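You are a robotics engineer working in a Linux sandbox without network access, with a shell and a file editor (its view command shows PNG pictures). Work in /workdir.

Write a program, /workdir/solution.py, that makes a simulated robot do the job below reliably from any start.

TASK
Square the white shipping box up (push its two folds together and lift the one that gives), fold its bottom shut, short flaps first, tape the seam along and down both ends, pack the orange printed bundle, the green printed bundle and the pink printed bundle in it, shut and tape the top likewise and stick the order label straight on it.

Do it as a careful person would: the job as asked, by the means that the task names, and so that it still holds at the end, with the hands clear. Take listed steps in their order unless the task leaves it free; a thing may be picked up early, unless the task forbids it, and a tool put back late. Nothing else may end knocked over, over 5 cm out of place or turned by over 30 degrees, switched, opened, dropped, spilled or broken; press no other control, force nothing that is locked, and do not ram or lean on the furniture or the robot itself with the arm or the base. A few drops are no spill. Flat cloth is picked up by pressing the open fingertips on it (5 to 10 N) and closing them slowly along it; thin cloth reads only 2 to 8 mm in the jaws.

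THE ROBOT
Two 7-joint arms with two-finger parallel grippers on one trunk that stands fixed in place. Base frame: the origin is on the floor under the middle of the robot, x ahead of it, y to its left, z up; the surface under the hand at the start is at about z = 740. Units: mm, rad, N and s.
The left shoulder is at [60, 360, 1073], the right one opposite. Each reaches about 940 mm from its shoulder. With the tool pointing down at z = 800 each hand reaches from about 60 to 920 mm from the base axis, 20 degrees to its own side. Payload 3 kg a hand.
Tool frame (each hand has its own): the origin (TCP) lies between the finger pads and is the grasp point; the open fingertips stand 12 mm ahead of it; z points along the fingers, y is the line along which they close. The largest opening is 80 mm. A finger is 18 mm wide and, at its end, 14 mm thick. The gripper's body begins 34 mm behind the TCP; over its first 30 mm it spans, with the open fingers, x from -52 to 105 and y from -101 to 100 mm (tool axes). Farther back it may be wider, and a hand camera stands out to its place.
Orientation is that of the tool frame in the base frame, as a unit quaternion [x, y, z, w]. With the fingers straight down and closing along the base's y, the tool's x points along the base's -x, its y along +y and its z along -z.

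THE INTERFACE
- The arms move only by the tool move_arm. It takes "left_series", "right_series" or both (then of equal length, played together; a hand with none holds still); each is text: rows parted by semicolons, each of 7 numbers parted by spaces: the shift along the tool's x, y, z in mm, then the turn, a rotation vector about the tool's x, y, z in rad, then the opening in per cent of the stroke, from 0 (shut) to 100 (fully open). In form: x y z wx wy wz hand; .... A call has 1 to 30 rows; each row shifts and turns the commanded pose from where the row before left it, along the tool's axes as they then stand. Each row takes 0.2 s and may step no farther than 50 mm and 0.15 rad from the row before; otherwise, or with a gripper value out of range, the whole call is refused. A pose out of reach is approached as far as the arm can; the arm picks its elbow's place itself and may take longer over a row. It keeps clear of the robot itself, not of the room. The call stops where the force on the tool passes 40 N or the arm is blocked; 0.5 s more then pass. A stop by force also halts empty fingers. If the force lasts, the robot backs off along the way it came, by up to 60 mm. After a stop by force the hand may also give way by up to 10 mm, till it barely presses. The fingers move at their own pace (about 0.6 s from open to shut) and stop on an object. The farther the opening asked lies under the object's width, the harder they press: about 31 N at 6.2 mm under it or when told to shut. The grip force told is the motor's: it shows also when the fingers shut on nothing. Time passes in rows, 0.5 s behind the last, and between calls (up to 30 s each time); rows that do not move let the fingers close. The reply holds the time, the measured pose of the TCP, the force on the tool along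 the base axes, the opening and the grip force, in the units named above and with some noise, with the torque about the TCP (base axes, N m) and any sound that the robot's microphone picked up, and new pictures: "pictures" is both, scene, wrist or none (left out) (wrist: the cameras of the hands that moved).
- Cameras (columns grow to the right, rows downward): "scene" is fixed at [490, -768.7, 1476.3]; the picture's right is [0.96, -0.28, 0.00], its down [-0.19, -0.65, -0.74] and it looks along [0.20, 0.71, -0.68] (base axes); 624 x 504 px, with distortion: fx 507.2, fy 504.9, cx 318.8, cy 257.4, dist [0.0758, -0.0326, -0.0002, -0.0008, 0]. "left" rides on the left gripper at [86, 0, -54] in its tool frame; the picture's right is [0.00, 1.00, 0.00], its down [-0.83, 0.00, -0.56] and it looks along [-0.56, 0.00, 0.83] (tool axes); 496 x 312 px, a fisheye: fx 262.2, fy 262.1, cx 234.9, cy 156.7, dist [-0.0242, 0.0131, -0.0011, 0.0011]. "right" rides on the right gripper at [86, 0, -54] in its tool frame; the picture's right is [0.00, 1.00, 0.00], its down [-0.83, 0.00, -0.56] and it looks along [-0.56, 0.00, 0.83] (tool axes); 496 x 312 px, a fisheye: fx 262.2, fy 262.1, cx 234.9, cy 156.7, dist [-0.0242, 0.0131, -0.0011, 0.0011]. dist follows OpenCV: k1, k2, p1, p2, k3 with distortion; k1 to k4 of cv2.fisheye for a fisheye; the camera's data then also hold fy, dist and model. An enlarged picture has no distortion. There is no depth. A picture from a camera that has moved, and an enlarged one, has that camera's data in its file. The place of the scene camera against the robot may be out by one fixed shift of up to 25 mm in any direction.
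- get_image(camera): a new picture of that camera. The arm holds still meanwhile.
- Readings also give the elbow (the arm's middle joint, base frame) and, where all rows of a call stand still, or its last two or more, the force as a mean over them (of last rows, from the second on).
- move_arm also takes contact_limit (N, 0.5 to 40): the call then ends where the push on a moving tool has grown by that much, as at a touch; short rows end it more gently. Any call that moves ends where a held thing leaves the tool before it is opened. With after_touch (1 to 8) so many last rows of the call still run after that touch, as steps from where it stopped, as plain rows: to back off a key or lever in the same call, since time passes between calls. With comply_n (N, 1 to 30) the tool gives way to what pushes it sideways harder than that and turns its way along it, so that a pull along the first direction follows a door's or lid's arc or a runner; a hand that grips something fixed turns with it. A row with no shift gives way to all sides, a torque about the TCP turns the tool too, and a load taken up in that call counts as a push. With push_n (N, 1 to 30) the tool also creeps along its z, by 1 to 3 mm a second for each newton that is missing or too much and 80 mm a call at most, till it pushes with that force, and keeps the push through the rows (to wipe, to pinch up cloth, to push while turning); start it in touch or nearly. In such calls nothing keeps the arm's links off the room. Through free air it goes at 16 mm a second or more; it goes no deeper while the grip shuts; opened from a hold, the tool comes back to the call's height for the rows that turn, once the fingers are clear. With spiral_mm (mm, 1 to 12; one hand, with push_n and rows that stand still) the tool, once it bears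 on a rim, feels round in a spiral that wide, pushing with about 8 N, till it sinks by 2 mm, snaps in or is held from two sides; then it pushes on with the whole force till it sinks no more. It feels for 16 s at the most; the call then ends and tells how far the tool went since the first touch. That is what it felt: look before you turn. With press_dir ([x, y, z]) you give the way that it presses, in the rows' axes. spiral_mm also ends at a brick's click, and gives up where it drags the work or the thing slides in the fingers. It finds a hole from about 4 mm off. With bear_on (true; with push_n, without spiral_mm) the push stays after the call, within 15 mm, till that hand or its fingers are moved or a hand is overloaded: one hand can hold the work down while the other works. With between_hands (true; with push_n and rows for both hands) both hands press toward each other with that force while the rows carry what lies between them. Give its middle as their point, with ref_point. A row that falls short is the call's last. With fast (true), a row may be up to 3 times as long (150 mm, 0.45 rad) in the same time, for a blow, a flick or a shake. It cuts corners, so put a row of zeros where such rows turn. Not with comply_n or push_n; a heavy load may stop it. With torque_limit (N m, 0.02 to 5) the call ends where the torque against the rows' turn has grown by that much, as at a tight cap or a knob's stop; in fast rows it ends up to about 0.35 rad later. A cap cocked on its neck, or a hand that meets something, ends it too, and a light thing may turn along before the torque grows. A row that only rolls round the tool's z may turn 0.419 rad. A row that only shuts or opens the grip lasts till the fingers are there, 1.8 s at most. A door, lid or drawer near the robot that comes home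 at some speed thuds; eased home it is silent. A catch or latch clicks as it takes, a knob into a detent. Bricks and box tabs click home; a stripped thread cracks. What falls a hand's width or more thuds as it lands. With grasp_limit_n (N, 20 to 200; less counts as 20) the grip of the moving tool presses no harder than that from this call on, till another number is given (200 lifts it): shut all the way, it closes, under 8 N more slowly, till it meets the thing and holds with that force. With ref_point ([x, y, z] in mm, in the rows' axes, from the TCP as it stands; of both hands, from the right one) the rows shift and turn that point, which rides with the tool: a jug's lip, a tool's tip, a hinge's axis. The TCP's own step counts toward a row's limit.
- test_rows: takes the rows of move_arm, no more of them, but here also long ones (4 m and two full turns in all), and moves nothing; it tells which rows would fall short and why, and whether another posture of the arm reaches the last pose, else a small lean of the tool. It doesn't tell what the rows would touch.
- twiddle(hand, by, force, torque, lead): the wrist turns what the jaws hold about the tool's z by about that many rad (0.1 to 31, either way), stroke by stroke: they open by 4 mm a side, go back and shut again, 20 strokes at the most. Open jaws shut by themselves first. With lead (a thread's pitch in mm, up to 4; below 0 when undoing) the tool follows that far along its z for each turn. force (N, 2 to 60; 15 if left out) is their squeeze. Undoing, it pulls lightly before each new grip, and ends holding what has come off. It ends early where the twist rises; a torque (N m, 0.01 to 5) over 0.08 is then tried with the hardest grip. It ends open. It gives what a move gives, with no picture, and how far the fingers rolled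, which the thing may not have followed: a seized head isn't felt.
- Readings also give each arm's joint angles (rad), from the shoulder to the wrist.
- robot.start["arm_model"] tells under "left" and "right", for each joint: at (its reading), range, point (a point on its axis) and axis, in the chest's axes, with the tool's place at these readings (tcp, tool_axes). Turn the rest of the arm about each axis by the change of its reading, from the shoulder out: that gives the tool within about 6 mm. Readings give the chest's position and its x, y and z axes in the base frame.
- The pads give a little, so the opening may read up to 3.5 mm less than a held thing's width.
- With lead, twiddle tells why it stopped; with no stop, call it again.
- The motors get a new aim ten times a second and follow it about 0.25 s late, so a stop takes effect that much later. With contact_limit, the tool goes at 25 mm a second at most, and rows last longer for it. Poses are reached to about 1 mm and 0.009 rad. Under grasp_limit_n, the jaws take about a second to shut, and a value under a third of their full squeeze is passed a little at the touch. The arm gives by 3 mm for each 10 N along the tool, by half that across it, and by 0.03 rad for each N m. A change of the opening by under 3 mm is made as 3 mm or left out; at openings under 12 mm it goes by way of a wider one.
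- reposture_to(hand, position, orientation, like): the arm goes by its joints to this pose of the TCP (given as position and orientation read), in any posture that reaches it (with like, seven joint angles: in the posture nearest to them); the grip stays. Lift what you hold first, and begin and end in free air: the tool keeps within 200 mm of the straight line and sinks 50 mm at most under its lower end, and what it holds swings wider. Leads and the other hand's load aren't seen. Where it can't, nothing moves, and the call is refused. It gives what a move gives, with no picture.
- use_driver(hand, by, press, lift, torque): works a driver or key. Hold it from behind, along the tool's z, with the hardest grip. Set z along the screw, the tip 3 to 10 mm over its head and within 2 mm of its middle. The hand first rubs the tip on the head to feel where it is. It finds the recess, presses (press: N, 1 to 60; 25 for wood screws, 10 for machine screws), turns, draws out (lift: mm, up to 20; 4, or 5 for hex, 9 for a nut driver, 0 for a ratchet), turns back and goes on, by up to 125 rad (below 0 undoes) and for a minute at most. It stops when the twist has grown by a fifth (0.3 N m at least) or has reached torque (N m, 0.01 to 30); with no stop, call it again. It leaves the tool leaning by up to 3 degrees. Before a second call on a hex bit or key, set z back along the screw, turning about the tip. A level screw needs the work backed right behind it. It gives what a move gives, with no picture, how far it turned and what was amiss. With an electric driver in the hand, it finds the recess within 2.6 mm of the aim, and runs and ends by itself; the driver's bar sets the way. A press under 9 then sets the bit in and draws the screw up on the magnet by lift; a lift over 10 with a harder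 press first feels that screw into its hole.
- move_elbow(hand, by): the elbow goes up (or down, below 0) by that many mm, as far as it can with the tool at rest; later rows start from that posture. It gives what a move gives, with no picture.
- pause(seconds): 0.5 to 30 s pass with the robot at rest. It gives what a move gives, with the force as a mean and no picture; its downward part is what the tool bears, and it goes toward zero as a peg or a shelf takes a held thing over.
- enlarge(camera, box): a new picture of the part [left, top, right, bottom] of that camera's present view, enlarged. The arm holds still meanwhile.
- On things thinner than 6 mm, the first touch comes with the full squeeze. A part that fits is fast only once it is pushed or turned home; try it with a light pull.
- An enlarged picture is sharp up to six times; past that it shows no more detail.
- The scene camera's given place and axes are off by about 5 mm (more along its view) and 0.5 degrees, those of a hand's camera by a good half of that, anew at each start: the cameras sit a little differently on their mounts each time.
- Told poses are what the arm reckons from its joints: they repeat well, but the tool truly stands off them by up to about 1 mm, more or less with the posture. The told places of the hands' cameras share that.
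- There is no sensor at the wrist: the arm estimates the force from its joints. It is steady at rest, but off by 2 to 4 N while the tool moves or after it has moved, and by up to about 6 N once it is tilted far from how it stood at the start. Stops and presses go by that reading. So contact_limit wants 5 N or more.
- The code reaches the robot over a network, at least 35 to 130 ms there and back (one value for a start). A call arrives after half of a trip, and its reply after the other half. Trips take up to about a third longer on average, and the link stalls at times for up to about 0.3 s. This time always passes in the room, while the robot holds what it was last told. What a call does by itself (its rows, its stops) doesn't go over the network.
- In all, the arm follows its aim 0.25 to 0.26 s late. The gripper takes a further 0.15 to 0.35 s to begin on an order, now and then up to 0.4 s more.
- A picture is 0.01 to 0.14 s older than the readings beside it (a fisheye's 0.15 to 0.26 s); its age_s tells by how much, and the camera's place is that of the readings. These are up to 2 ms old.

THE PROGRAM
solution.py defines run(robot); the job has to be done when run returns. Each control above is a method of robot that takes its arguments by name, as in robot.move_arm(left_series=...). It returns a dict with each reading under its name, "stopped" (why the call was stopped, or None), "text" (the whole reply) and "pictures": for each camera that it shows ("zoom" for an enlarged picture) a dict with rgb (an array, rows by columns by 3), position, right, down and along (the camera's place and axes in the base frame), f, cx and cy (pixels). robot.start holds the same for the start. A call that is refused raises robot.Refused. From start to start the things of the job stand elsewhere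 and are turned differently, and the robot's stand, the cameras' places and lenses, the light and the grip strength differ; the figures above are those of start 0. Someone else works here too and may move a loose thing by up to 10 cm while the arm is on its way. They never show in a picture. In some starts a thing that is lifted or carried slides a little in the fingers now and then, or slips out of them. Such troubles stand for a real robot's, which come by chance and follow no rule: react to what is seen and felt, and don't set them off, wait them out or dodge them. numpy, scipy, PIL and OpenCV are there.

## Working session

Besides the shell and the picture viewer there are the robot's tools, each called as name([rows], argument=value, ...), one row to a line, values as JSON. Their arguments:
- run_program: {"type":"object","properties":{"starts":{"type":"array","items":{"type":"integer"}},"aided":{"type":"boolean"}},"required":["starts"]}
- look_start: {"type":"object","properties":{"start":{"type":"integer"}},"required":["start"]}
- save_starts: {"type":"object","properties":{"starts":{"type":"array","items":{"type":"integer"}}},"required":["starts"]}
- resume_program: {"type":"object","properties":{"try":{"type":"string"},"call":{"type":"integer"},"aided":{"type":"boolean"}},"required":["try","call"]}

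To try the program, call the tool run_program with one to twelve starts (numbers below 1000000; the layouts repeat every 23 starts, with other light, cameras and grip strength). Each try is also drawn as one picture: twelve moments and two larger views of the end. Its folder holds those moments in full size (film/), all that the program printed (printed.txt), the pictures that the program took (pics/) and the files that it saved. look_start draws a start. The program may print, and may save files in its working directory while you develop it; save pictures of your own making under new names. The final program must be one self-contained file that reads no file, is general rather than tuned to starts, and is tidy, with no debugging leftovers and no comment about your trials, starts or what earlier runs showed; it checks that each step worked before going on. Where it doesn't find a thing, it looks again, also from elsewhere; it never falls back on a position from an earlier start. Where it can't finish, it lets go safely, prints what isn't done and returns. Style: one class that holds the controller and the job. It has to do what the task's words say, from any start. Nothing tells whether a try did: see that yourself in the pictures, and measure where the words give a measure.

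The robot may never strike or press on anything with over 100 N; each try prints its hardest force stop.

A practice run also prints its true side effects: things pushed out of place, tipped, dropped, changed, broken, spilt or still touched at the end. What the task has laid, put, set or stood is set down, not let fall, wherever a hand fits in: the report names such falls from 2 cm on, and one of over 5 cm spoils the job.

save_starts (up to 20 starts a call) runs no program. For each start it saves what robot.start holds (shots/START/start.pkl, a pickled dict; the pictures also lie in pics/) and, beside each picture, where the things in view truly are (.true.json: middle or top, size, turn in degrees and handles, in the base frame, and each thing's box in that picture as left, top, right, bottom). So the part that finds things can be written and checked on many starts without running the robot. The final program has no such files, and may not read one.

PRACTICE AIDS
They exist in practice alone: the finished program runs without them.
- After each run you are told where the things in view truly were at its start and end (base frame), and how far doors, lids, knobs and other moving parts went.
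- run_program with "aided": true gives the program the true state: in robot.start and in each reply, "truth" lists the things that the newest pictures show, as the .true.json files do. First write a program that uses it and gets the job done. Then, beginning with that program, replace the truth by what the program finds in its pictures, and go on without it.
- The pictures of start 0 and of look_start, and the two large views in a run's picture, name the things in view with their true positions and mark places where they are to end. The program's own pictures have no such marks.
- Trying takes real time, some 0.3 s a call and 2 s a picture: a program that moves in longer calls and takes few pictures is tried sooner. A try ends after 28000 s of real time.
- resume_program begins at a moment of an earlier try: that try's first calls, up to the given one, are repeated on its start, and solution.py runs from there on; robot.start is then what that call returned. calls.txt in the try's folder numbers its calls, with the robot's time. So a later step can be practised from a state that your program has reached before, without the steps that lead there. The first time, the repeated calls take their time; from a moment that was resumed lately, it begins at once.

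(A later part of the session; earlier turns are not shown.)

```bash
cd /workdir && cat src/a_head.py src/b_vision.py
```

```text
"""Erect, tape, pack, seal and label a shipping box with two arms.

Lengths are in mm and angles in degrees. A spot is (x, y, yaw) on the table; its
axes are u (along the thing) and n (to the left of u). A hand's pose is (place of
the TCP, rotation matrix), and a waypoint is a pose with the opening in per cent.
"""
from contextlib import suppress
from functools import partial
from itertools import product

import cv2
import numpy as np
from scipy.spatial.transform import Rotation

X, Y, Z = np.eye(3)
HANDS = ('left', 'right')
SIDE = {'left': 1, 'right': -1}
# The table's height, and how far in from its edge it is free.
TABLE, TABLE_DEEP = 740.0, 350.0
SHOULDER = {'left': np.array([60.0, 360.0, 1073.0]), 'right': np.array([60.0, -360.0, 1073.0])}
WRIST, REACH, APART = 210.0, 790.0, 270.0

# The hand in its own axes, and its bulky parts as (middle, half length in x, half length in y).
TIP, FINGER_HALF, FINGER_THICK = 12.0, 9.0, 14.0
HAND_PARTS = [([0.0, 0.0, -34.0], 32.0, 101.0), ([0.0, 0.0, -90.0], 32.0, 101.0), ([60.0, 0.0, -60.0], 45.0, 25.0)]

# The box: lengths between its creases, and outer half sizes.
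LONG, WIDE, DEEP, FLAP, CARD = 270.0, 160.0, 91.0, 80.0, 3.4
HALF_LONG, HALF_WIDE = 138.5, 83.4
# Heights of the short and the long flaps' creases, upside down and upright.
CREASES = {'bottom': (909.0, 912.0), 'top': (830.0, 832.5)}
FLOOR = 748.0

# A bundle's length, and its width and height as it lies flat or on its side.
BUNDLE_LONG, SECTIONS = 245.0, [(42.0, 28.0), (28.0, 42.0)]
COLOURS = ('orange', 'green', 'pink')
# Ways to take a bundle: the hand's pitch and roll, and how far from the middle.
GRASPS = [(10.0, roll, off_centre) for roll in (0.0, -6.0, 6.0, -12.0, 12.0) for off_centre in (45.0, 65.0)]
# Ways to slide a bundle under the fingertips: where along it they press, and which way they go.
DRAGS = [(0.0, heading) for heading in range(0, 360, 45)] + [(100.0, 0), (-100.0, 180)]

# The tape gun as it lies, from the middle of its handle.
GUN_HEIGHT, GUN_HANDLE, GUN_SWING = 769.0, 22.0, 289.0
GUN_GRIP, GUN_LEAN = np.array([65.0, 0.0, 1.0]), 5.0
GUN_HUB = np.array([131.0, 26.0, 793.0])
ROLLER, ROLLER_RADIUS = np.array([235.0, -33.0, 0.0]), 12.0
TAPE_END, END_LEAN = 42.0, 80.0

LABEL, FEEDER = np.array([114.0, 76.0]), np.array([122.0, 118.0])
LABEL_HEIGHT, FEEDER_BEHIND, LABEL_ASIDE = 815.0, 25.0, 38.0

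# What each thing covers of the table, as discs (along, aside, radius); the label's includes its feeder.
FOOTPRINTS = {
    'gun': [(along, 0.0, 13.0) for along in range(-55, 70, 15)] + [(131.0, 26.0, 57.0), (235.0, -33.0, 25.0)],
    'hand on gun': [(along, aside, 0.0) for along in (20.0, 59.0, 98.0) for aside in np.linspace(-101.0, 101.0, 9)]
                   + [(-20.0, 0.0, 25.0)],
    'label': [(along, aside, 0.0) for along in range(-36, 90, 20) for aside in (-59.0, 59.0)]
             + [(-57.0, aside, 0.0) for aside in (-38.0, 0.0, 38.0)],
    'box': [(along, aside, 20.0) for along in range(-120, 121, 30) for aside in range(-140, 141, 35)],
    **{colour: [(along, 0.0, 22.0) for along in range(-105, 106, 21)] for colour in COLOURS},
}

# Joint angles that the arms keep near to in each kind of work.
POSTURES = {
    'home': {'left': [-0.06, -0.25, -0.06, 2.2, 0.0, 1.2, -0.12],
             'right': [0.06, -0.25, 0.06, 2.2, 0.0, 1.2, 0.12]},
    'tip': {'left': [-0.18, -0.11, 0.09, 2.36, 1.59, 1.22, -0.17],
            'right': [0.17, -0.11, -0.3, 2.35, 1.54, 1.22, -0.17]},
    'turn': {'left': [0.09, 0.6, -0.06, 1.4, 1.25, 1.7, -2.04],
             'right': [0.14, 0.0, -0.3, 2.3, 1.45, 1.3, -2.26]},
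    'label': {'right': [1.8, 1.0, -1.3, 2.1, 0.9, 0.3, 1.8]},
}


def unit(vector):
    return np.asarray(vector, float) / np.linalg.norm(vector)


def turn(axis, angle):
    return Rotation.from_rotvec(unit(axis) * np.radians(angle)).as_matrix()


def cos(angle):
    return np.cos(np.radians(angle))


def sin(angle):
    return np.sin(np.radians(angle))


def frame(z, x):
    """The rotation whose z axis is z and whose x axis is nearest to x."""
    z = unit(z)
    x = unit(x - z * (x @ z))
    return np.column_stack([x, np.cross(z, x), z])


def axes(spot, height=0.0):
    """A spot's middle at some height, and its axes u and n."""
    x, y, yaw = spot[:3]
    return np.array([x, y, height]), turn(Z, yaw) @ X, turn(Z, yaw) @ Y


def downward(camera, lean=0.0, toward=None):
    """Fingers down with the camera on the given side, the wrist leaning toward a side."""
    return turn(np.cross(Z, camera if toward is None else toward), lean) @ frame(-Z, camera)


def resting(point, normal, rotation, opening=0.0):
    """The waypoint at which the fingertips just touch a face around a point."""
    across = FINGER_THICK + 0.4 * opening
    lift = FINGER_HALF * abs(rotation[:, 0] @ normal) + across * abs(rotation[:, 1] @ normal)
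    return point + lift * normal - TIP * rotation[:, 2], rotation, opening


def shifted(waypoint, shift):
    return (waypoint[0] + shift, *waypoint[1:])


def raised(waypoint, height):
    return shifted(waypoint, max(0.0, height - waypoint[0][2]) * Z)


def bearing(vector):
    return np.degrees(np.arctan2(vector[1], vector[0]))


def stretch(hand, waypoint):
    """How far the wrist is from the shoulder."""
    return np.linalg.norm(waypoint[0] - WRIST * waypoint[1][:, 2] - SHOULDER[hand])


def clearance(spot, half_long, half_wide, things):
    """How far a rectangle on the table stays from things, given by their names and spots."""
    discs = np.vstack([np.array(FOOTPRINTS[name]) @ turn(Z, where[2]).T + [*(where[:2] - spot[:2]), 0.0]
                       for name, where in things.items()]) @ turn(Z, spot[2])
    beyond = np.abs(discs[:, :2]) - [half_long, half_wide]
    return np.min(np.linalg.norm(np.maximum(beyond, 0.0), axis=1) + np.minimum(beyond.max(1), 0.0) - discs[:, 2])


def hand_clearance(waypoint, things):
    """How far the gripper's body and its camera stay from tall things, with the fingers about down."""
    place, rotation = waypoint[:2]
    return min(clearance([*(place + rotation @ middle)[:2], bearing(rotation[:, 0])],
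                         half_x, half_y * np.hypot(*rotation[:2, 1]), things) for middle, half_x, half_y in HAND_PARTS)


def reaching(hand, place, rotation):
    """A pose, leaned about its fingertips toward the shoulder as far as the arm needs to get there."""
    tip = place + TIP * rotation[:, 2]
    for lean in range(25):
        leaned = turn(np.cross(Z, SHOULDER[hand] - tip), lean) @ rotation
        if stretch(hand, (tip - TIP * leaned[:, 2], leaned)) < REACH + 6.0:
            break
    return tip - TIP * leaned[:, 2], leaned


def last_joint(hand, waypoint):
    """About where the last joint stands with the fingers down; it runs from -209 to 119."""
    angle = bearing(-waypoint[1][:, 0]) - bearing(waypoint[0] - SHOULDER[hand])
    return (SIDE[hand] * angle + 225.0) % 360.0 - 225.0


# ---------------------------------------------------------------- finding things
# A model is a list of features (tone, points, inward) in a thing's own axes. With
# inward given, the tone steps up across the points; with None, it is high at them.

def view(picture):
    """A camera's axes, as rows."""
    return np.array([picture['right'], picture['down'], picture['along']])


def project(picture, points):
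    """The columns and rows at which a hand's fisheye sees points."""
    x, y, z = np.moveaxis(np.float32(points - picture['position']) @ np.float32(view(picture)).T, -1, 0)
    radius = np.hypot(x, y) + np.float32(1e-6)
    angle = np.arctan2(radius, z)
    scale = angle * np.polyval(np.float32([*picture['dist'][3::-1], 1.0]), angle * angle) / radius
    return picture['f'] * x * scale + picture['cx'], picture['fy'] * y * scale + picture['cy']


def tones(rgb):
    """Maps of a picture's brightness and colours, scaled so that 1 is a clear difference."""
    red, green, blue = np.log(cv2.GaussianBlur(rgb.astype(np.float32), (0, 0), 0.6) + 8.0).transpose(2, 0, 1)
    hues = {'tape': np.minimum(red - green, green - blue),
            'orange': np.minimum(red - green, green - blue) - 0.12,
            'green': green - np.maximum(red, blue),
            'pink': np.minimum(red - green, 3.0 * (blue - green) + 0.1),
            'red': red - green - np.abs(green - blue)}
    return {'light': red / 0.25, 'warm': (red - blue) / 0.2,
            'plain': cv2.erode(np.minimum(0.35 - np.ptp([red, green, blue], axis=0), 0.0), np.ones((3, 3))) / 0.1,
            'rim': cv2.morphologyEx(red - blue, cv2.MORPH_TOPHAT, np.ones((7, 7))) / 0.09 - 0.45,
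            **{hue: np.maximum(level - 0.1, 0.0) / 0.2 for hue, level in hues.items()}}


def sample(picture, tone, points, spread=0):
    """A tone at points (rows, columns, 3), its peaks widened by spread pixels; NaN out of view."""
    maps = picture['tones']
    if spread and (tone, spread) not in maps:
        widened = cv2.dilate(maps[tone], np.ones((2 * spread - 1,) * 2))
        maps[tone, spread] = cv2.GaussianBlur(widened, (0, 0), spread / 2)
    columns, rows = project(picture, points)
    return cv2.remap(maps[tone, spread] if spread else maps[tone], columns.astype(np.float32), rows.astype(np.float32),
                     cv2.INTER_LINEAR, borderMode=cv2.BORDER_CONSTANT, borderValue=np.nan)


def match(pictures, model, poses, width):
    """How well a model fits, from 0 to 1, at each pose (x, y, yaw, rise), to within width."""
    def placed(points):
        cosine, sine = cos(poses[:, 2:3]), sin(poses[:, 2:3])
        return np.stack([poses[:, :1] + cosine * points[:, 0] - sine * points[:, 1],
                         poses[:, 1:2] + sine * points[:, 0] + cosine * points[:, 1], poses[:, 3:4] + points[:, 2]], -1)

    total = seen = 0.0
    for tone, points, inward in model:
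        spots = [placed(points)] if inward is None else [placed(points + side * width * inward) for side in (1, -1)]
        for picture in pictures:
            if inward is None:
                level = sample(picture, tone, spots[0], max(1, round(width)))
            else:
                level = sample(picture, tone, spots[0]) - sample(picture, tone, spots[1])
            total, seen = total + np.nansum(np.tanh(level), 1), seen + np.isfinite(level).sum(1)
    return total / np.maximum(seen, sum(len(points) for _, points, _ in model))


def fit(pictures, build, guess, spans, step=8.0):
    """Search the poses (x, y, yaw, rise, shape) within spans of a guess; return the best and its match."""
    size = max(np.hypot(*points[:, :2].T).max() for _, points, _ in build(guess[4]))
    scale = np.array([1.0, 1.0, 70.0 / size, 1.0, 0.5])

    def grid(centre, counts, pace):
        lines = [value + pace * unit_step * np.arange(-count, count + 1)
                 for value, count, unit_step in zip(centre, counts, scale)]
        return np.stack(np.meshgrid(*lines), -1).reshape(-1, 5)

    def scores(poses, width):
        result = np.zeros(len(poses))
        for shape in np.unique(poses[:, 4]):
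            same = np.flatnonzero(poses[:, 4] == shape)
            for part in np.array_split(same, len(same) // 2000 + 1):
                result[part] = match(pictures, build(shape), poses[part].astype(np.float32), width)
        return result

    poses = grid(guess, np.round(np.array(spans) / scale / step).astype(int), step)
    rough, found = scores(poses, 0.9 * step), []
    for _ in range(4):
        pose = poses[np.argmax(rough)]
        rough[np.abs((poses - pose) / scale).max(1) < 2.1 * step] = -1.0
        for pace, width in (step / 2, 0.7 * step), (step / 4, 0.4 * step), (step / 8, step / 4), (step / 20, step / 4):
            for _ in range(6):
                near = grid(pose, np.sign(spans).astype(int), pace)
                before, pose = pose, near[np.argmax(scores(near, width))]
                if np.allclose(before, pose):
                    break
        found.append((pose, scores(pose[None], 0.4 * step)[0]))
    return max(found, key=lambda each: each[1])


def edge(tone, start, end, inward=None, count=10):
    return tone, np.linspace(start, end, 2 * count + 1)[1::2], None if inward is None else unit(inward)


def sides(tone, half_long, half_wide, height, count, middle=(0.0, 0.0)):
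    """The two edges along x of a level rectangle."""
    middles = {side: np.array([*middle, height]) + side * half_wide * Y for side in (-1, 1)}
    return [edge(tone, at - half_long * X, at + half_long * X, -side * Y, count) for side, at in middles.items()]


def ends(tone, half_long, half_wide, height, count, middle=(0.0, 0.0)):
    """The two edges along y of a level rectangle."""
    middles = {end: np.array([*middle, height]) + end * half_long * X for end in (-1, 1)}
    return [edge(tone, at - half_wide * Y, at + half_wide * Y, -end * X, count) for end, at in middles.items()]


def outline(tone, half_long, half_wide, height, count, middle=(0.0, 0.0)):
    return (sides(tone, half_long, half_wide, height, count, middle)
            + ends(tone, half_long, half_wide, height, count, middle))


def pads_model(opening):
    """The dark pads against the grey fingers, for a hand that points down with its camera behind."""
    features, corners = [], np.array([[-8.0, 9.3, -11.5], [-8.0, 9.3, 4.0], [10.0, 9.3, 4.0]]) + opening / 2 * Y
    for side in -1, 1:
        tip, heel, far = corners * [1, side, 1]
        features += [edge('light', tip, heel, side * Y, 6), edge('light', heel, far, side * Y + Z, 6),
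                     edge('light', tip, tip - 7.0 * side * Y, -Z, 4)]
    return features


def flat_model(_):
    return outline('light', (LONG + WIDE) / 2, FLAP + DEEP / 2, TABLE + 10.0, 14)


def sleeve_model(corner):
    """The top wall of the sleeve as it lies, and the end wall that leans away from the left hand."""
    slope, half = cos(corner) * X + sin(corner) * Z, (FLAP + DEEP / 2) * Y
    foot = (TABLE + 2 * CARD) * Z - (LONG + WIDE * cos(corner)) / 2 * X
    return (outline('light', LONG / 2, half[1], foot[2] + WIDE * slope[2], 12, (WIDE / 2 * slope[0], 0.0))
            + [edge('light', foot + side * half, foot + side * half + WIDE * slope, -side * Y, 6) for side in (-1, 1)]
            + [edge('light', foot - half, foot + half, slope, 8)])


def rims(height, corner, short):
    """The brown cut edges of flaps that stand upright."""
    across = (WIDE + CARD) / 2 * np.array([cos(corner), sin(corner), 0.0])
    pairs = [(side * across, 131.0 * X) for side in (-1, 1)]
    if short:
        pairs += [(end * 136.0 * X, 0.94 * across) for end in (-1, 1)]
    return [edge('rim', height * Z + middle - half, height * Z + middle + half, count=14) for middle, half in pairs]


def upturned_model(corner):
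    return rims(CREASES['bottom'][1] + FLAP, corner, True)


def half_shut_model(_):
    """Upside down, with the short flaps folded in."""
    flaps = [ends('light', FLAP / 2, 50.0, CREASES['bottom'][0], 7, (end * (LONG - FLAP) / 2, 0.0)) for end in (-1, 1)]
    return rims(CREASES['bottom'][1] + FLAP, 90.0, False) + flaps[0] + flaps[1]


def upright_model(_):
    return rims(CREASES['top'][1] + FLAP, 90.0, True)


def spread_model(angle):
    """Upright, with the long flaps bent out by an angle."""
    features = []
    for side in -1, 1:
        out, crease = sin(angle) * side * Y + cos(angle) * Z, side * (WIDE + CARD) / 2 * Y + CREASES['top'][1] * Z
        rim = crease + FLAP * out
        for middle, inward in (crease, out), (rim, -out):
            features.append(edge('light', middle - 125.0 * X, middle + 125.0 * X, inward))
        for end in -1, 1:
            features.append(edge('light', crease + 133.0 * end * X, rim + 133.0 * end * X, -end * X, 7))
    return features


def shut_model(height):
    """The white top on either side of the tape."""
    return (sides('light', 130.0, HALF_WIDE - 1.0, height, 12)
            + ends('light', 136.0, 22.0, height, 6, (0.0, -56.0)) + ends('light', 136.0, 22.0, height, 6, (0.0, 56.0)))


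def bands(width, height):
    """The two tan bands round a bundle."""
    return [feature for end in (-1, 1) for feature in ends('warm', 6.0, width / 2, height, 4, (end * 89.5, 0.0))]


def packed_model(colour, width, height, _):
    """A bundle's coloured end caps."""
    return [feature for end in (-1, 1) for feature in outline(colour, 8.6, width / 2, height, 3, (end * 114.0, 0.0))]


def bundle_model(colour, _):
    width, height = SECTIONS[0][0], TABLE + SECTIONS[0][1]
    return packed_model(colour, width, height, _) + sides('light', 100.0, width / 2, height, 3)


def overturned_model(width, height, _):
    """A bundle with a plain face up: it has the bands but no caps."""
    return (bands(width, height) + outline('light', BUNDLE_LONG / 2, width / 2, height, 5)
            + [edge('plain', [end * 115.0, -9.0, height], [end * 115.0, 9.0, height], count=7) for end in (-1, 1)])


def held_model(colour, width, thickness, middle, pitch):
    """A bundle about the point where it is held, its far end tipped down by pitch."""
    top = thickness / 2
    features = (packed_model(colour, width, top, None) + bands(width, top)
                + sides('light', 40.0, width / 2, top, 6, (40.0, 0.0)))
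    return [(tone, (points + middle) @ turn(Y, pitch).T, turn(Y, pitch) @ inward) for tone, points, inward in features]


def gun_model(_):
    """The red handle and the red hub of the roll."""
    around = np.array([turn(Z, angle) @ X for angle in range(0, 360, 18)])
    return sides('red', 55.0, 11.5, 774.0, 10, (5.0, 0.0)) + [('red', GUN_HUB + 35.5 * around, -around)]


def overturned_gun_model(_):
    """The handle, and what the side plate leaves to be seen of the hub and the roll."""
    hub, around = GUN_HUB * [1, -1, 1], np.array([turn(Z, angle) @ X for angle in range(222, 320, 12)])
    return (sides('red', 48.0, 11.5, 774.0, 8, (-3.0, 0.0))
            + [('red', hub + 38.0 * around, -around), ('tape', hub + 57.0 * around, -around),
               edge('red', hub - 19.5 * Y - 25.0 * X, hub - 19.5 * Y + 25.0 * X, -Y, 6)])


def label_model(_):
    return outline('light', LABEL[0] / 2, LABEL[1] / 2, LABEL_HEIGHT, 8)


def stuck_label_model(_):
    """The label's edges where it lies over the tape."""
    corners = {end: np.array([*(LABEL / 2 * [end, 1]), CREASES['top'][1] + CARD / 2]) for end in (-1, 1)}
    return ([edge('tape', corners[-1], corners[1], Y, 7)]
            + [edge('tape', corner - 12.0 * Y, corner, end * X, 6) for end, corner in corners.items()])


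def table_model(_):
    return [edge('warm', [0.0, -600.0, TABLE], [0.0, 600.0, TABLE], -X, 80)]


def tape_model(height):
    return [edge('tape', [-130.0, aside, height], [130.0, aside, height], count=13) for aside in (-12.0, 12.0)]


# The states of the box: model, its shape and the shape's span, least match, and the hands' height for a look.
STATES = {
    'flat': (flat_model, 0.0, 0.0, 0.6, 1030.0),
    'sleeve': (sleeve_model, 60.0, 40.0, 0.45, 1100.0),
    'upturned': (upturned_model, 90.0, 20.0, 0.33, 1170.0),
    'half shut': (half_shut_model, 0.0, 0.0, 0.55, 1170.0),
    'bottom shut': (shut_model, CREASES['bottom'][1] + CARD / 2, 0.0, 0.6, 1100.0),
    'upright': (upright_model, 0.0, 0.0, 0.33, 1090.0),
    'spread': (spread_model, 78.0, 12.0, 0.55, 1090.0),
    'top shut': (shut_model, CREASES['top'][1] + CARD / 2, 0.0, 0.65, 1020.0),
}
# The things on the table: model and least match for each way to lie, and the middle and spans of where they may be.
OVERTURNED = [(partial(overturned_model, width, TABLE + height), 0.55) for width, height in SECTIONS]
THINGS = {
    'gun': ([(gun_model, 0.55), (overturned_gun_model, 0.6)], (700.0, -350.0, 0.0), (230.0, 300.0, 80.0)),
    'label': ([(label_model, 0.5)], (800.0, -520.0, 0.0), (220.0, 220.0, 45.0)),
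    **{colour: ([(partial(bundle_model, colour), 0.38), *OVERTURNED], (770.0, 230.0, 0.0), (230.0, 470.0, 90.0))
       for colour in COLOURS},
}
```

```bash
cd /workdir && cat src/c_ctrl.py src/d_look.py
```

```text
class Packer:
    """Drives the robot through the job. A step that cannot be done raises RuntimeError."""

    def __init__(self, robot):
        self.robot = robot
        self.reading = dict(robot.start)
        self.aim = {hand: self.pose(hand) for hand in HANDS}
        self.opening = {hand: 100.0 for hand in HANDS}
        self.heard = ''
        self.mounts = {hand: np.zeros(3) for hand in HANDS}
        self.pictures = []
        self.things = {}
        self.overturned = {}
        self.gun_place = None
        self.table_edge = None
        self.box = None
        self.corner = None
        self.state = 'flat'
        self.held = None
        self.put_down = None

    # ------------------------------------------------------------ controller

    def pose(self, hand):
        return (np.array(self.reading[hand + '_position'], float),
                Rotation.from_quat(self.reading[hand + '_orientation']).as_matrix())

    def force(self, hand):
        return np.array(self.reading[hand + '_contact_force'], float)

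    def torque(self, hand):
        return np.array(self.reading[hand + '_ft_torque'], float)

    def width(self, hand):
        return self.reading[hand + '_width']

    def holds(self, hand, thickness):
        return abs(self.width(hand) - thickness) < 4.5

    def section(self, hand):
        """The width and height of the bundle in a hand, or None if it holds none."""
        return next((section for section in SECTIONS if self.holds(hand, section[0])), None)

    def hears(self, sound):
        """Tell whether a sound has come since it was last asked for."""
        came, self.heard = sound in self.heard, self.heard.replace(sound, '')
        return came

    def note(self, reply):
        self.reading.update(reply)
        self.heard += str(reply.get('heard') or '')
        return reply

    def move(self, left=None, right=None, step=45.0, swing=8.0, settle=0, may_stop=False, **options):
        """Play waypoints with one hand or both in step; tell whether they got to the end.

        A waypoint may be short or hold None for what stays as it is. No row goes
        farther than step or turns more than swing; settle rows stand still at the end.
        """
        ways = {hand: way if isinstance(way, list) else [way]
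                for hand, way in zip(HANDS, (left, right)) if way is not None}
        tracks = {hand: [(*self.aim[hand], self.opening[hand])] for hand in ways}
        for index in range(max(map(len, ways.values()))):
            legs, count = {}, 1
            for hand, way in ways.items():
                start, given = tracks[hand][-1], (*way[min(index, len(way) - 1)], None, None)
                place, rotation, opening = (old if new is None else new for old, new in zip(start, given))
                place, rotation = reaching(hand, np.asarray(place, float), rotation)
                shift = place - start[0]
                spin = Rotation.from_matrix(start[1].T @ rotation).as_rotvec()
                legs[hand] = start, shift, spin, opening
                rows = max(np.linalg.norm(shift) / step, np.degrees(np.linalg.norm(spin)) / swing)
                count = max(count, int(np.ceil(rows)))
            for hand, (start, shift, spin, opening) in legs.items():
                tracks[hand] += [(start[0] + shift * part,
                                  start[1] @ Rotation.from_rotvec(spin * part).as_matrix(), opening)
                                 for part in np.arange(1, count + 1) / count]
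        for track in tracks.values():
            track += [track[-1]] * settle
        total = len(track)
        for first in range(0, total - 1, 30):
            parts = {hand: track[first:first + 31] for hand, track in tracks.items()}
            series = {hand + '_series': self.rows(part) for hand, part in parts.items()}
            reply = self.note(self.robot.move_arm(**series, **options))
            for hand, part in parts.items():
                self.aim[hand], self.opening[hand] = part[-1][:2], part[-1][2]
            why = reply['stopped'] or ('a pose is out of reach' if 'out of reach' in reply['text'] else None)
            if why:
                self.aim.update({hand: self.pose(hand) for hand in (HANDS if reply['stopped'] else ways)})
                if not may_stop:
                    raise RuntimeError(why)
                return False
        return True

    @staticmethod
    def rows(track):
        return '; '.join(
            '%.3f %.3f %.3f %.6f %.6f %.6f %.1f' % (
                *(before.T @ (place - origin)), *Rotation.from_matrix(before.T @ rotation).as_rotvec(), opening)
            for (origin, before, _), (place, rotation, opening) in zip(track, track[1:]))

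    def both(self, waypoint, stages, **options):
        """Move both hands through waypoint(hand, *stage) for each stage."""
        return self.move(*([waypoint(hand, *stage) for stage in stages] for hand in HANDS), **options)

    def grip(self, opening, *hands):
        self.move(**{hand: (None, None, opening) for hand in hands}, settle=4, may_stop=True)

    def rise(self, height, *hands, **options):
        """Take hands straight up to at least this height."""
        self.move(**{hand: raised(self.aim[hand], height) for hand in hands or HANDS}, **options)

    def press(self, hand, depth, force):
        """Go down by up to depth; where the fingertips meet something, stay pressing on it with about this force."""
        deepest = shifted(self.aim[hand], -depth * Z)
        if not self.move(**{hand: deepest}, step=4.0, settle=1, contact_limit=force, may_stop=True):
            self.move(**{hand: shifted(self.pose(hand), -0.35 * force * Z)}, settle=2)

    def drag(self, name, hand, press, shift):
        """Slide a thing over the table under the shut fingertips."""
        self.travel(960.0, **{hand: press})
        self.move(**{hand: shifted(press, 25.0 * Z)}, step=15.0, settle=1, contact_limit=10)
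        self.press(hand, 30.0, 7.0)
        self.move(**{hand: shifted(self.aim[hand], shift)}, step=8.0, settle=1, may_stop=True)
        self.trace('dragged')
        self.rise(960.0, hand, step=20.0)
        self.things[name] = self.things[name] + shift

    def travel(self, height, left=None, right=None, **options):
        """Bring hands over their waypoints at this height or more; they swivel well apart, each the way it can."""
        goals = {hand: raised(goal, height) for hand, goal in zip(HANDS, (left, right)) if goal is not None}
        starts = {hand: raised(self.aim[hand], height) if hand in goals else self.aim[hand] for hand in HANDS}
        joints = {hand: (last_joint(hand, starts[hand]), last_joint(hand, goal)) for hand, goal in goals.items()}
        ways = {hand: [starts[hand]] for hand in goals}
        if max(abs(first - last) for first, last in joints.values()) > 25.0:
            for part in 0.0, 0.5, 1.0:
                places = {hand: start[0] + part * (goals.get(hand, start)[0] - start[0])
                          for hand, start in starts.items()}
                gap = places['left'] - places['right']
                lack = max(0.0, np.sqrt(max(0.0, APART ** 2 - gap[0] ** 2)) - gap[1]) / len(goals)
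                for hand, goal in goals.items():
                    heading = bearing(places[hand] - SHOULDER[hand]) + SIDE[hand] * np.mean(joints[hand])
                    rotation = {0.0: starts[hand][1], 0.5: downward(turn(Z, heading) @ -X), 1.0: goal[1]}[part]
                    ways[hand].append((places[hand] + SIDE[hand] * lack * Y, rotation))
        self.move(**{hand: way + [goals[hand]] for hand, way in ways.items()}, **options)
        self.true_up(*goals)

    def true_up(self, *hands):
        """In free air, take out what the reckoned aim has drifted from the pose that the arm tells."""
        for hand in hands:
            (place, rotation), (aimed_place, aimed) = self.pose(hand), self.aim[hand]
            error = Rotation.from_matrix(aimed.T @ rotation).as_rotvec()
            if np.linalg.norm(place - aimed_place) > 1.5 or np.linalg.norm(error) > 0.012:
                self.aim[hand] = place, aimed @ Rotation.from_rotvec(0.6 * error).as_matrix()

    def wait(self, seconds):
        self.note(self.robot.pause(seconds=seconds))

    def repose(self, hand, waypoint, posture):
        """Go to a waypoint by the joints. The arm's search for a way can miss; it is asked again, also from home."""
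        place, rotation = reaching(hand, *waypoint[:2])
        for attempt in range(8):
            if attempt == 3 and posture != 'home':
                self.go_home(hand)
            with suppress(self.robot.Refused):
                self.note(self.robot.reposture_to(hand=hand, position=place.tolist(), like=POSTURES[posture][hand],
                                                  orientation=Rotation.from_matrix(rotation).as_quat().tolist()))
                self.aim[hand] = self.pose(hand)
                return
        raise RuntimeError('the %s arm finds no way into its posture' % hand)

    def go_home(self, *hands):
        hands = hands or HANDS
        self.rise(1100.0, *hands, may_stop=True)
        for hand in hands:
            self.repose(hand, (np.array([520.0, 300.0 * SIDE[hand], 1130.0]), downward(-X)), 'home')

    def hover(self, centre, side, apart, height):
        """Hold both hands above a thing, their cameras looking in from two sides."""
        self.travel(height, *((centre + SIDE[hand] * apart * side, downward(SIDE[hand] * side)) for hand in HANDS),
                    settle=1)

    # ------------------------------------------------------------ looking

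    def look(self, *hands):
        """Take new pictures with these hands."""
        self.pictures = []
        for hand in hands or HANDS:
            picture = self.note(self.robot.get_image(camera=hand))['pictures'][hand]
            place = picture['position'] + self.mounts[hand] @ view(picture)
            self.pictures.append({**picture, 'position': place, 'tones': tones(picture['rgb'])})

    def find(self, model, spot, spans, step=8.0, shape=(0.0, 0.0)):
        """Fit a model to the last pictures; return its spot, its shape and how well it matches."""
        pose, quality = fit(self.pictures, model, [*spot, 0.0, shape[0]], [*spans, 0.0, shape[1]], step)
        return pose[:3], pose[4], quality

    def calibrate(self, hand):
        """Find how the camera sits on its mount from where it sees the open fingers."""
        self.look(hand)
        place, rotation = self.pose(hand)
        guess = [*place[:2], bearing(-rotation[:, 0]), place[2], self.width(hand)]
        pose, quality = fit(self.pictures, pads_model, guess, [10.0, 10.0, 0.0, 10.0, 0.0], 2.0)
        if quality > 0.7:
            self.mounts[hand] += view(self.pictures[0]) @ (place - pose[[0, 1, 3]])

    def locate(self, name, guess, spans):
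        """Note where a thing lies if the last pictures show it near a guess; tell whether they do."""
        for way, (model, least) in enumerate(THINGS[name][0]):
            spot, _, quality = self.find(model, guess, spans)
            if quality >= least:
                self.things[name], self.overturned[name] = spot, way > 0
                return True
        return False

    def search(self, names, *hands):
        """Look over the table from one place after another until these things are found; return those that are not."""
        for ahead, aside, height in (520.0, 300.0, 1130.0), (680.0, 240.0, 1090.0), (600.0, 450.0, 1060.0):
            if names:
                lookouts = {hand: ([ahead, SIDE[hand] * aside, height], downward(-X)) for hand in hands}
                self.travel(height, **lookouts, settle=1)
                self.look(*hands)
                names = [name for name in names if not self.locate(name, *THINGS[name][1:])]
        return names

    def survey(self):
        """Find the table's edge and everything on the table."""
        for hand in HANDS:
            self.calibrate(hand)
        self.go_home()
        missing = self.search(list(THINGS), *HANDS)
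        if missing:
            raise RuntimeError('not found: ' + ', '.join(missing))
        self.table_edge = self.find(table_model, (550.0, 0.0, 0.0), (90.0, 0.0, 0.0))[0][0]
        self.box = self.find(flat_model, (720.0, 0.0, -90.0), (130.0, 220.0, 28.0), 12.0)[0]
        self.look_at_box('flat')

    def look_at(self, name, height):
        """Find a thing on the table anew from right above it, following it if it has been moved."""
        hands = HANDS if name in COLOURS else ['right']
        for _ in range(4):
            guess = self.things[name]
            hand = max(hands, key=lambda each: SIDE[each] * guess[1])
            self.travel(height, **{hand: (axes(guess)[0] - 50.0 * (name != 'gun') * X, downward(-X))}, settle=1)
            self.look(hand)
            found = self.locate(name, guess, (136.0, 136.0, THINGS[name][2][2]))
            if found and np.linalg.norm((self.things[name] - guess)[:2]) < 40.0:
                return
            self.go_home(hand)
            for hand in hands:
                if not found:
                    found = not self.search([name], hand)
                    self.go_home(hand)
            if not found:
                break
        raise RuntimeError('not found: ' + name)

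    def look_at_box(self, *states):
        """Find the box from above, and which of these states it is in."""
        height, wider = max(STATES[state][4] for state in states), 0.0
        for _ in range(4):
            centre, u, n = axes(self.box)
            side, apart = (-u, 160.0) if self.box[2] < -55.0 else (n, 85.0)
            self.hover(centre, side, apart + 20.0 * wider, min(1190.0, height + 40.0 * wider))
            self.look()
            found = []
            for state in states:
                model, *shape, least, _ = STATES[state]
                spans = np.array([110.0, 110.0, 16.0]) + wider * np.array([30.0, 30.0, 12.0])
                spot, corner, quality = self.find(model, self.box, spans, 10.0, shape)
                if quality >= least:
                    found.append((quality, state, spot, corner))
            if not found:
                wider += 1.0
                continue
            _, self.state, self.box, self.corner = max(found, key=lambda each: each[0])
            if np.linalg.norm(self.box[:2] - centre[:2]) < 50.0:
                return
        raise RuntimeError('the box is not seen as ' + ' or '.join(states))

    def watch_box(self, hand):
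        """Look at the box from the side with a free hand, and follow it if it has been moved."""
        centre, _, n = axes(self.box, 1130.0)
        self.travel(1130.0, **{hand: (centre + 215.0 * SIDE[hand] * n, downward(SIDE[hand] * n, 12.0))}, settle=1)
        self.look(hand)
        spot, _, quality = self.find(STATES[self.state][0], self.box, (110.0, 110.0, 16.0), 10.0, (self.corner, 0.0))
        self.log('box', quality, spot - self.box)
        if quality > 0.5 and np.linalg.norm((spot - self.box)[:2]) > 6.0:
            self.box = spot

    def sees_box(self, state, otherwise):
        self.look_at_box(state, otherwise)
        return self.state == state

    def sees_open_sleeve(self):
        return self.sees_box('sleeve', 'flat') and self.corner > 60.0

    def look_at_held_flaps(self, end):
        """See that the long flaps lie shut under the left hand, and where the box now stands."""
        centre, u, n = axes(self.box, CREASES[end][1] + 190.0)
        self.move(right=(centre + 55.0 * u - 85.0 * n, downward(-n)), settle=1)
        self.look('right')
        spot, _, quality = self.find(shut_model, self.box, (25.0, 25.0, 8.0), 6.0, (CREASES[end][1] + CARD / 2, 0.0))
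        self.log('held flaps', quality, spot - self.box)
        if quality < 0.45:
            raise RuntimeError('the long flaps are not shut')
        self.box = spot

    def sees_gun_below(self):
        """From just over the handle, see that the gun still lies where it was found."""
        self.look('right')
        spot, _, quality = self.find(gun_model, self.things['gun'], (24.0, 24.0, 8.0), 4.0)
        self.log('below', quality, spot - self.things['gun'])
        return quality > 0.45 and np.all(np.abs(spot - self.things['gun']) < [9.0, 7.0, 4.0])

    def sees_gun_back(self):
        self.look_at('gun', 1030.0)
        self.log('back', self.things['gun'] - self.gun_place)
        return not self.overturned['gun'] and np.all(np.abs(self.things['gun'] - self.gun_place) < [12.0, 12.0, 6.0])

    def sees_label_on_feeder(self):
        self.look('right')
        quality = self.find(label_model, self.things['label'], (12.0, 12.0, 6.0), 6.0)[2]
        self.log('feeder', quality)
        return quality > 0.6

    def label_on_box(self):
        """How well the last pictures show the label over the tape, and how far it is turned against the box."""
        centre, _, n = axes(self.box)
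        guess = (*(centre - LABEL_ASIDE * n)[:2], self.box[2])
        spot, _, quality = self.find(stuck_label_model, guess, (40.0, 16.0, 12.0), 4.0)
        self.log('label', quality, spot - self.box)
        self.log_label()
        return quality, abs(spot[2] - self.box[2])

    def sees_label_straight(self):
        self.go_home()
        self.look_at_box('top shut')
        quality, askew = self.label_on_box()
        return quality > 0.6 and askew < 5.0

    def sees_tape(self, end):
        quality = self.find(tape_model, self.box, (0.0, 12.0, 4.0), 4.0, (CREASES[end][1] + CARD / 2, 0.0))[2]
        self.log('tape', quality)
        return quality > 0.75

    def faces_in_box(self):
        """The colours of the end caps that the last pictures show in the box, and 'plain' for an overturned bundle."""
        centre, u, n = axes(self.box, FLOOR + 35.0)
        along, aside = np.r_[-132:-98, 98:132], np.r_[-84:84]
        points = centre + along[:, None, None] * u + aside[:, None] * n
        faces = {colour for colour, picture in product(COLOURS, self.pictures)
                 if np.sum(sample(picture, colour, points) > 0.6) > 250}
        for (width, height), layers in (SECTIONS[0], 1), (SECTIONS[0], 2), (SECTIONS[1], 1):
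            model = partial(overturned_model, width, FLOOR + layers * height)
            if self.find(model, self.box, (30.0, 60.0, 12.0), 6.0)[2] > 0.5:
                faces.add('plain')
        return faces

    def sees_in_box(self, faces):
        self.look_at_box('spread')
        self.log_box(faces)
        return bool(faces & self.faces_in_box())

    def sees_bundles_covered(self):
        return not self.sees_in_box(set(COLOURS))

    def look_at_held_bundle(self, hand, colour):
        """Let the other hand see how the bundle sits in the fingers, and where the box stands under it."""
        self.watch_box(HANDS[hand == 'left'])
        if not self.section(hand):
            raise RuntimeError('the %s bundle has slipped' % colour)
        (place, rotation), picture = self.pose(hand), self.pictures[0]
        middle, lying = self.held[0] @ self.held[1], rotation @ self.held[1]
        seen = {**picture, 'position': (picture['position'] - place) @ lying,
                **{axis: picture[axis] @ lying for axis in ('right', 'down', 'along')}}
        model = partial(held_model, colour, *self.section(hand), middle)
        (along, *_, pitch), quality = fit([seen], model, (0.0, 0.0, 0.0, 0.0, 10.0), (36.0, 0.0, 0.0, 0.0, 24.0), 6.0)
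        self.log('held', quality, along, pitch)
        if quality < 0.18:
            raise RuntimeError('the %s bundle is not seen in the hand' % colour)
        self.held = self.held[1] @ (turn(Y, pitch) @ middle + along * X), self.held[1] @ turn(Y, pitch)
```

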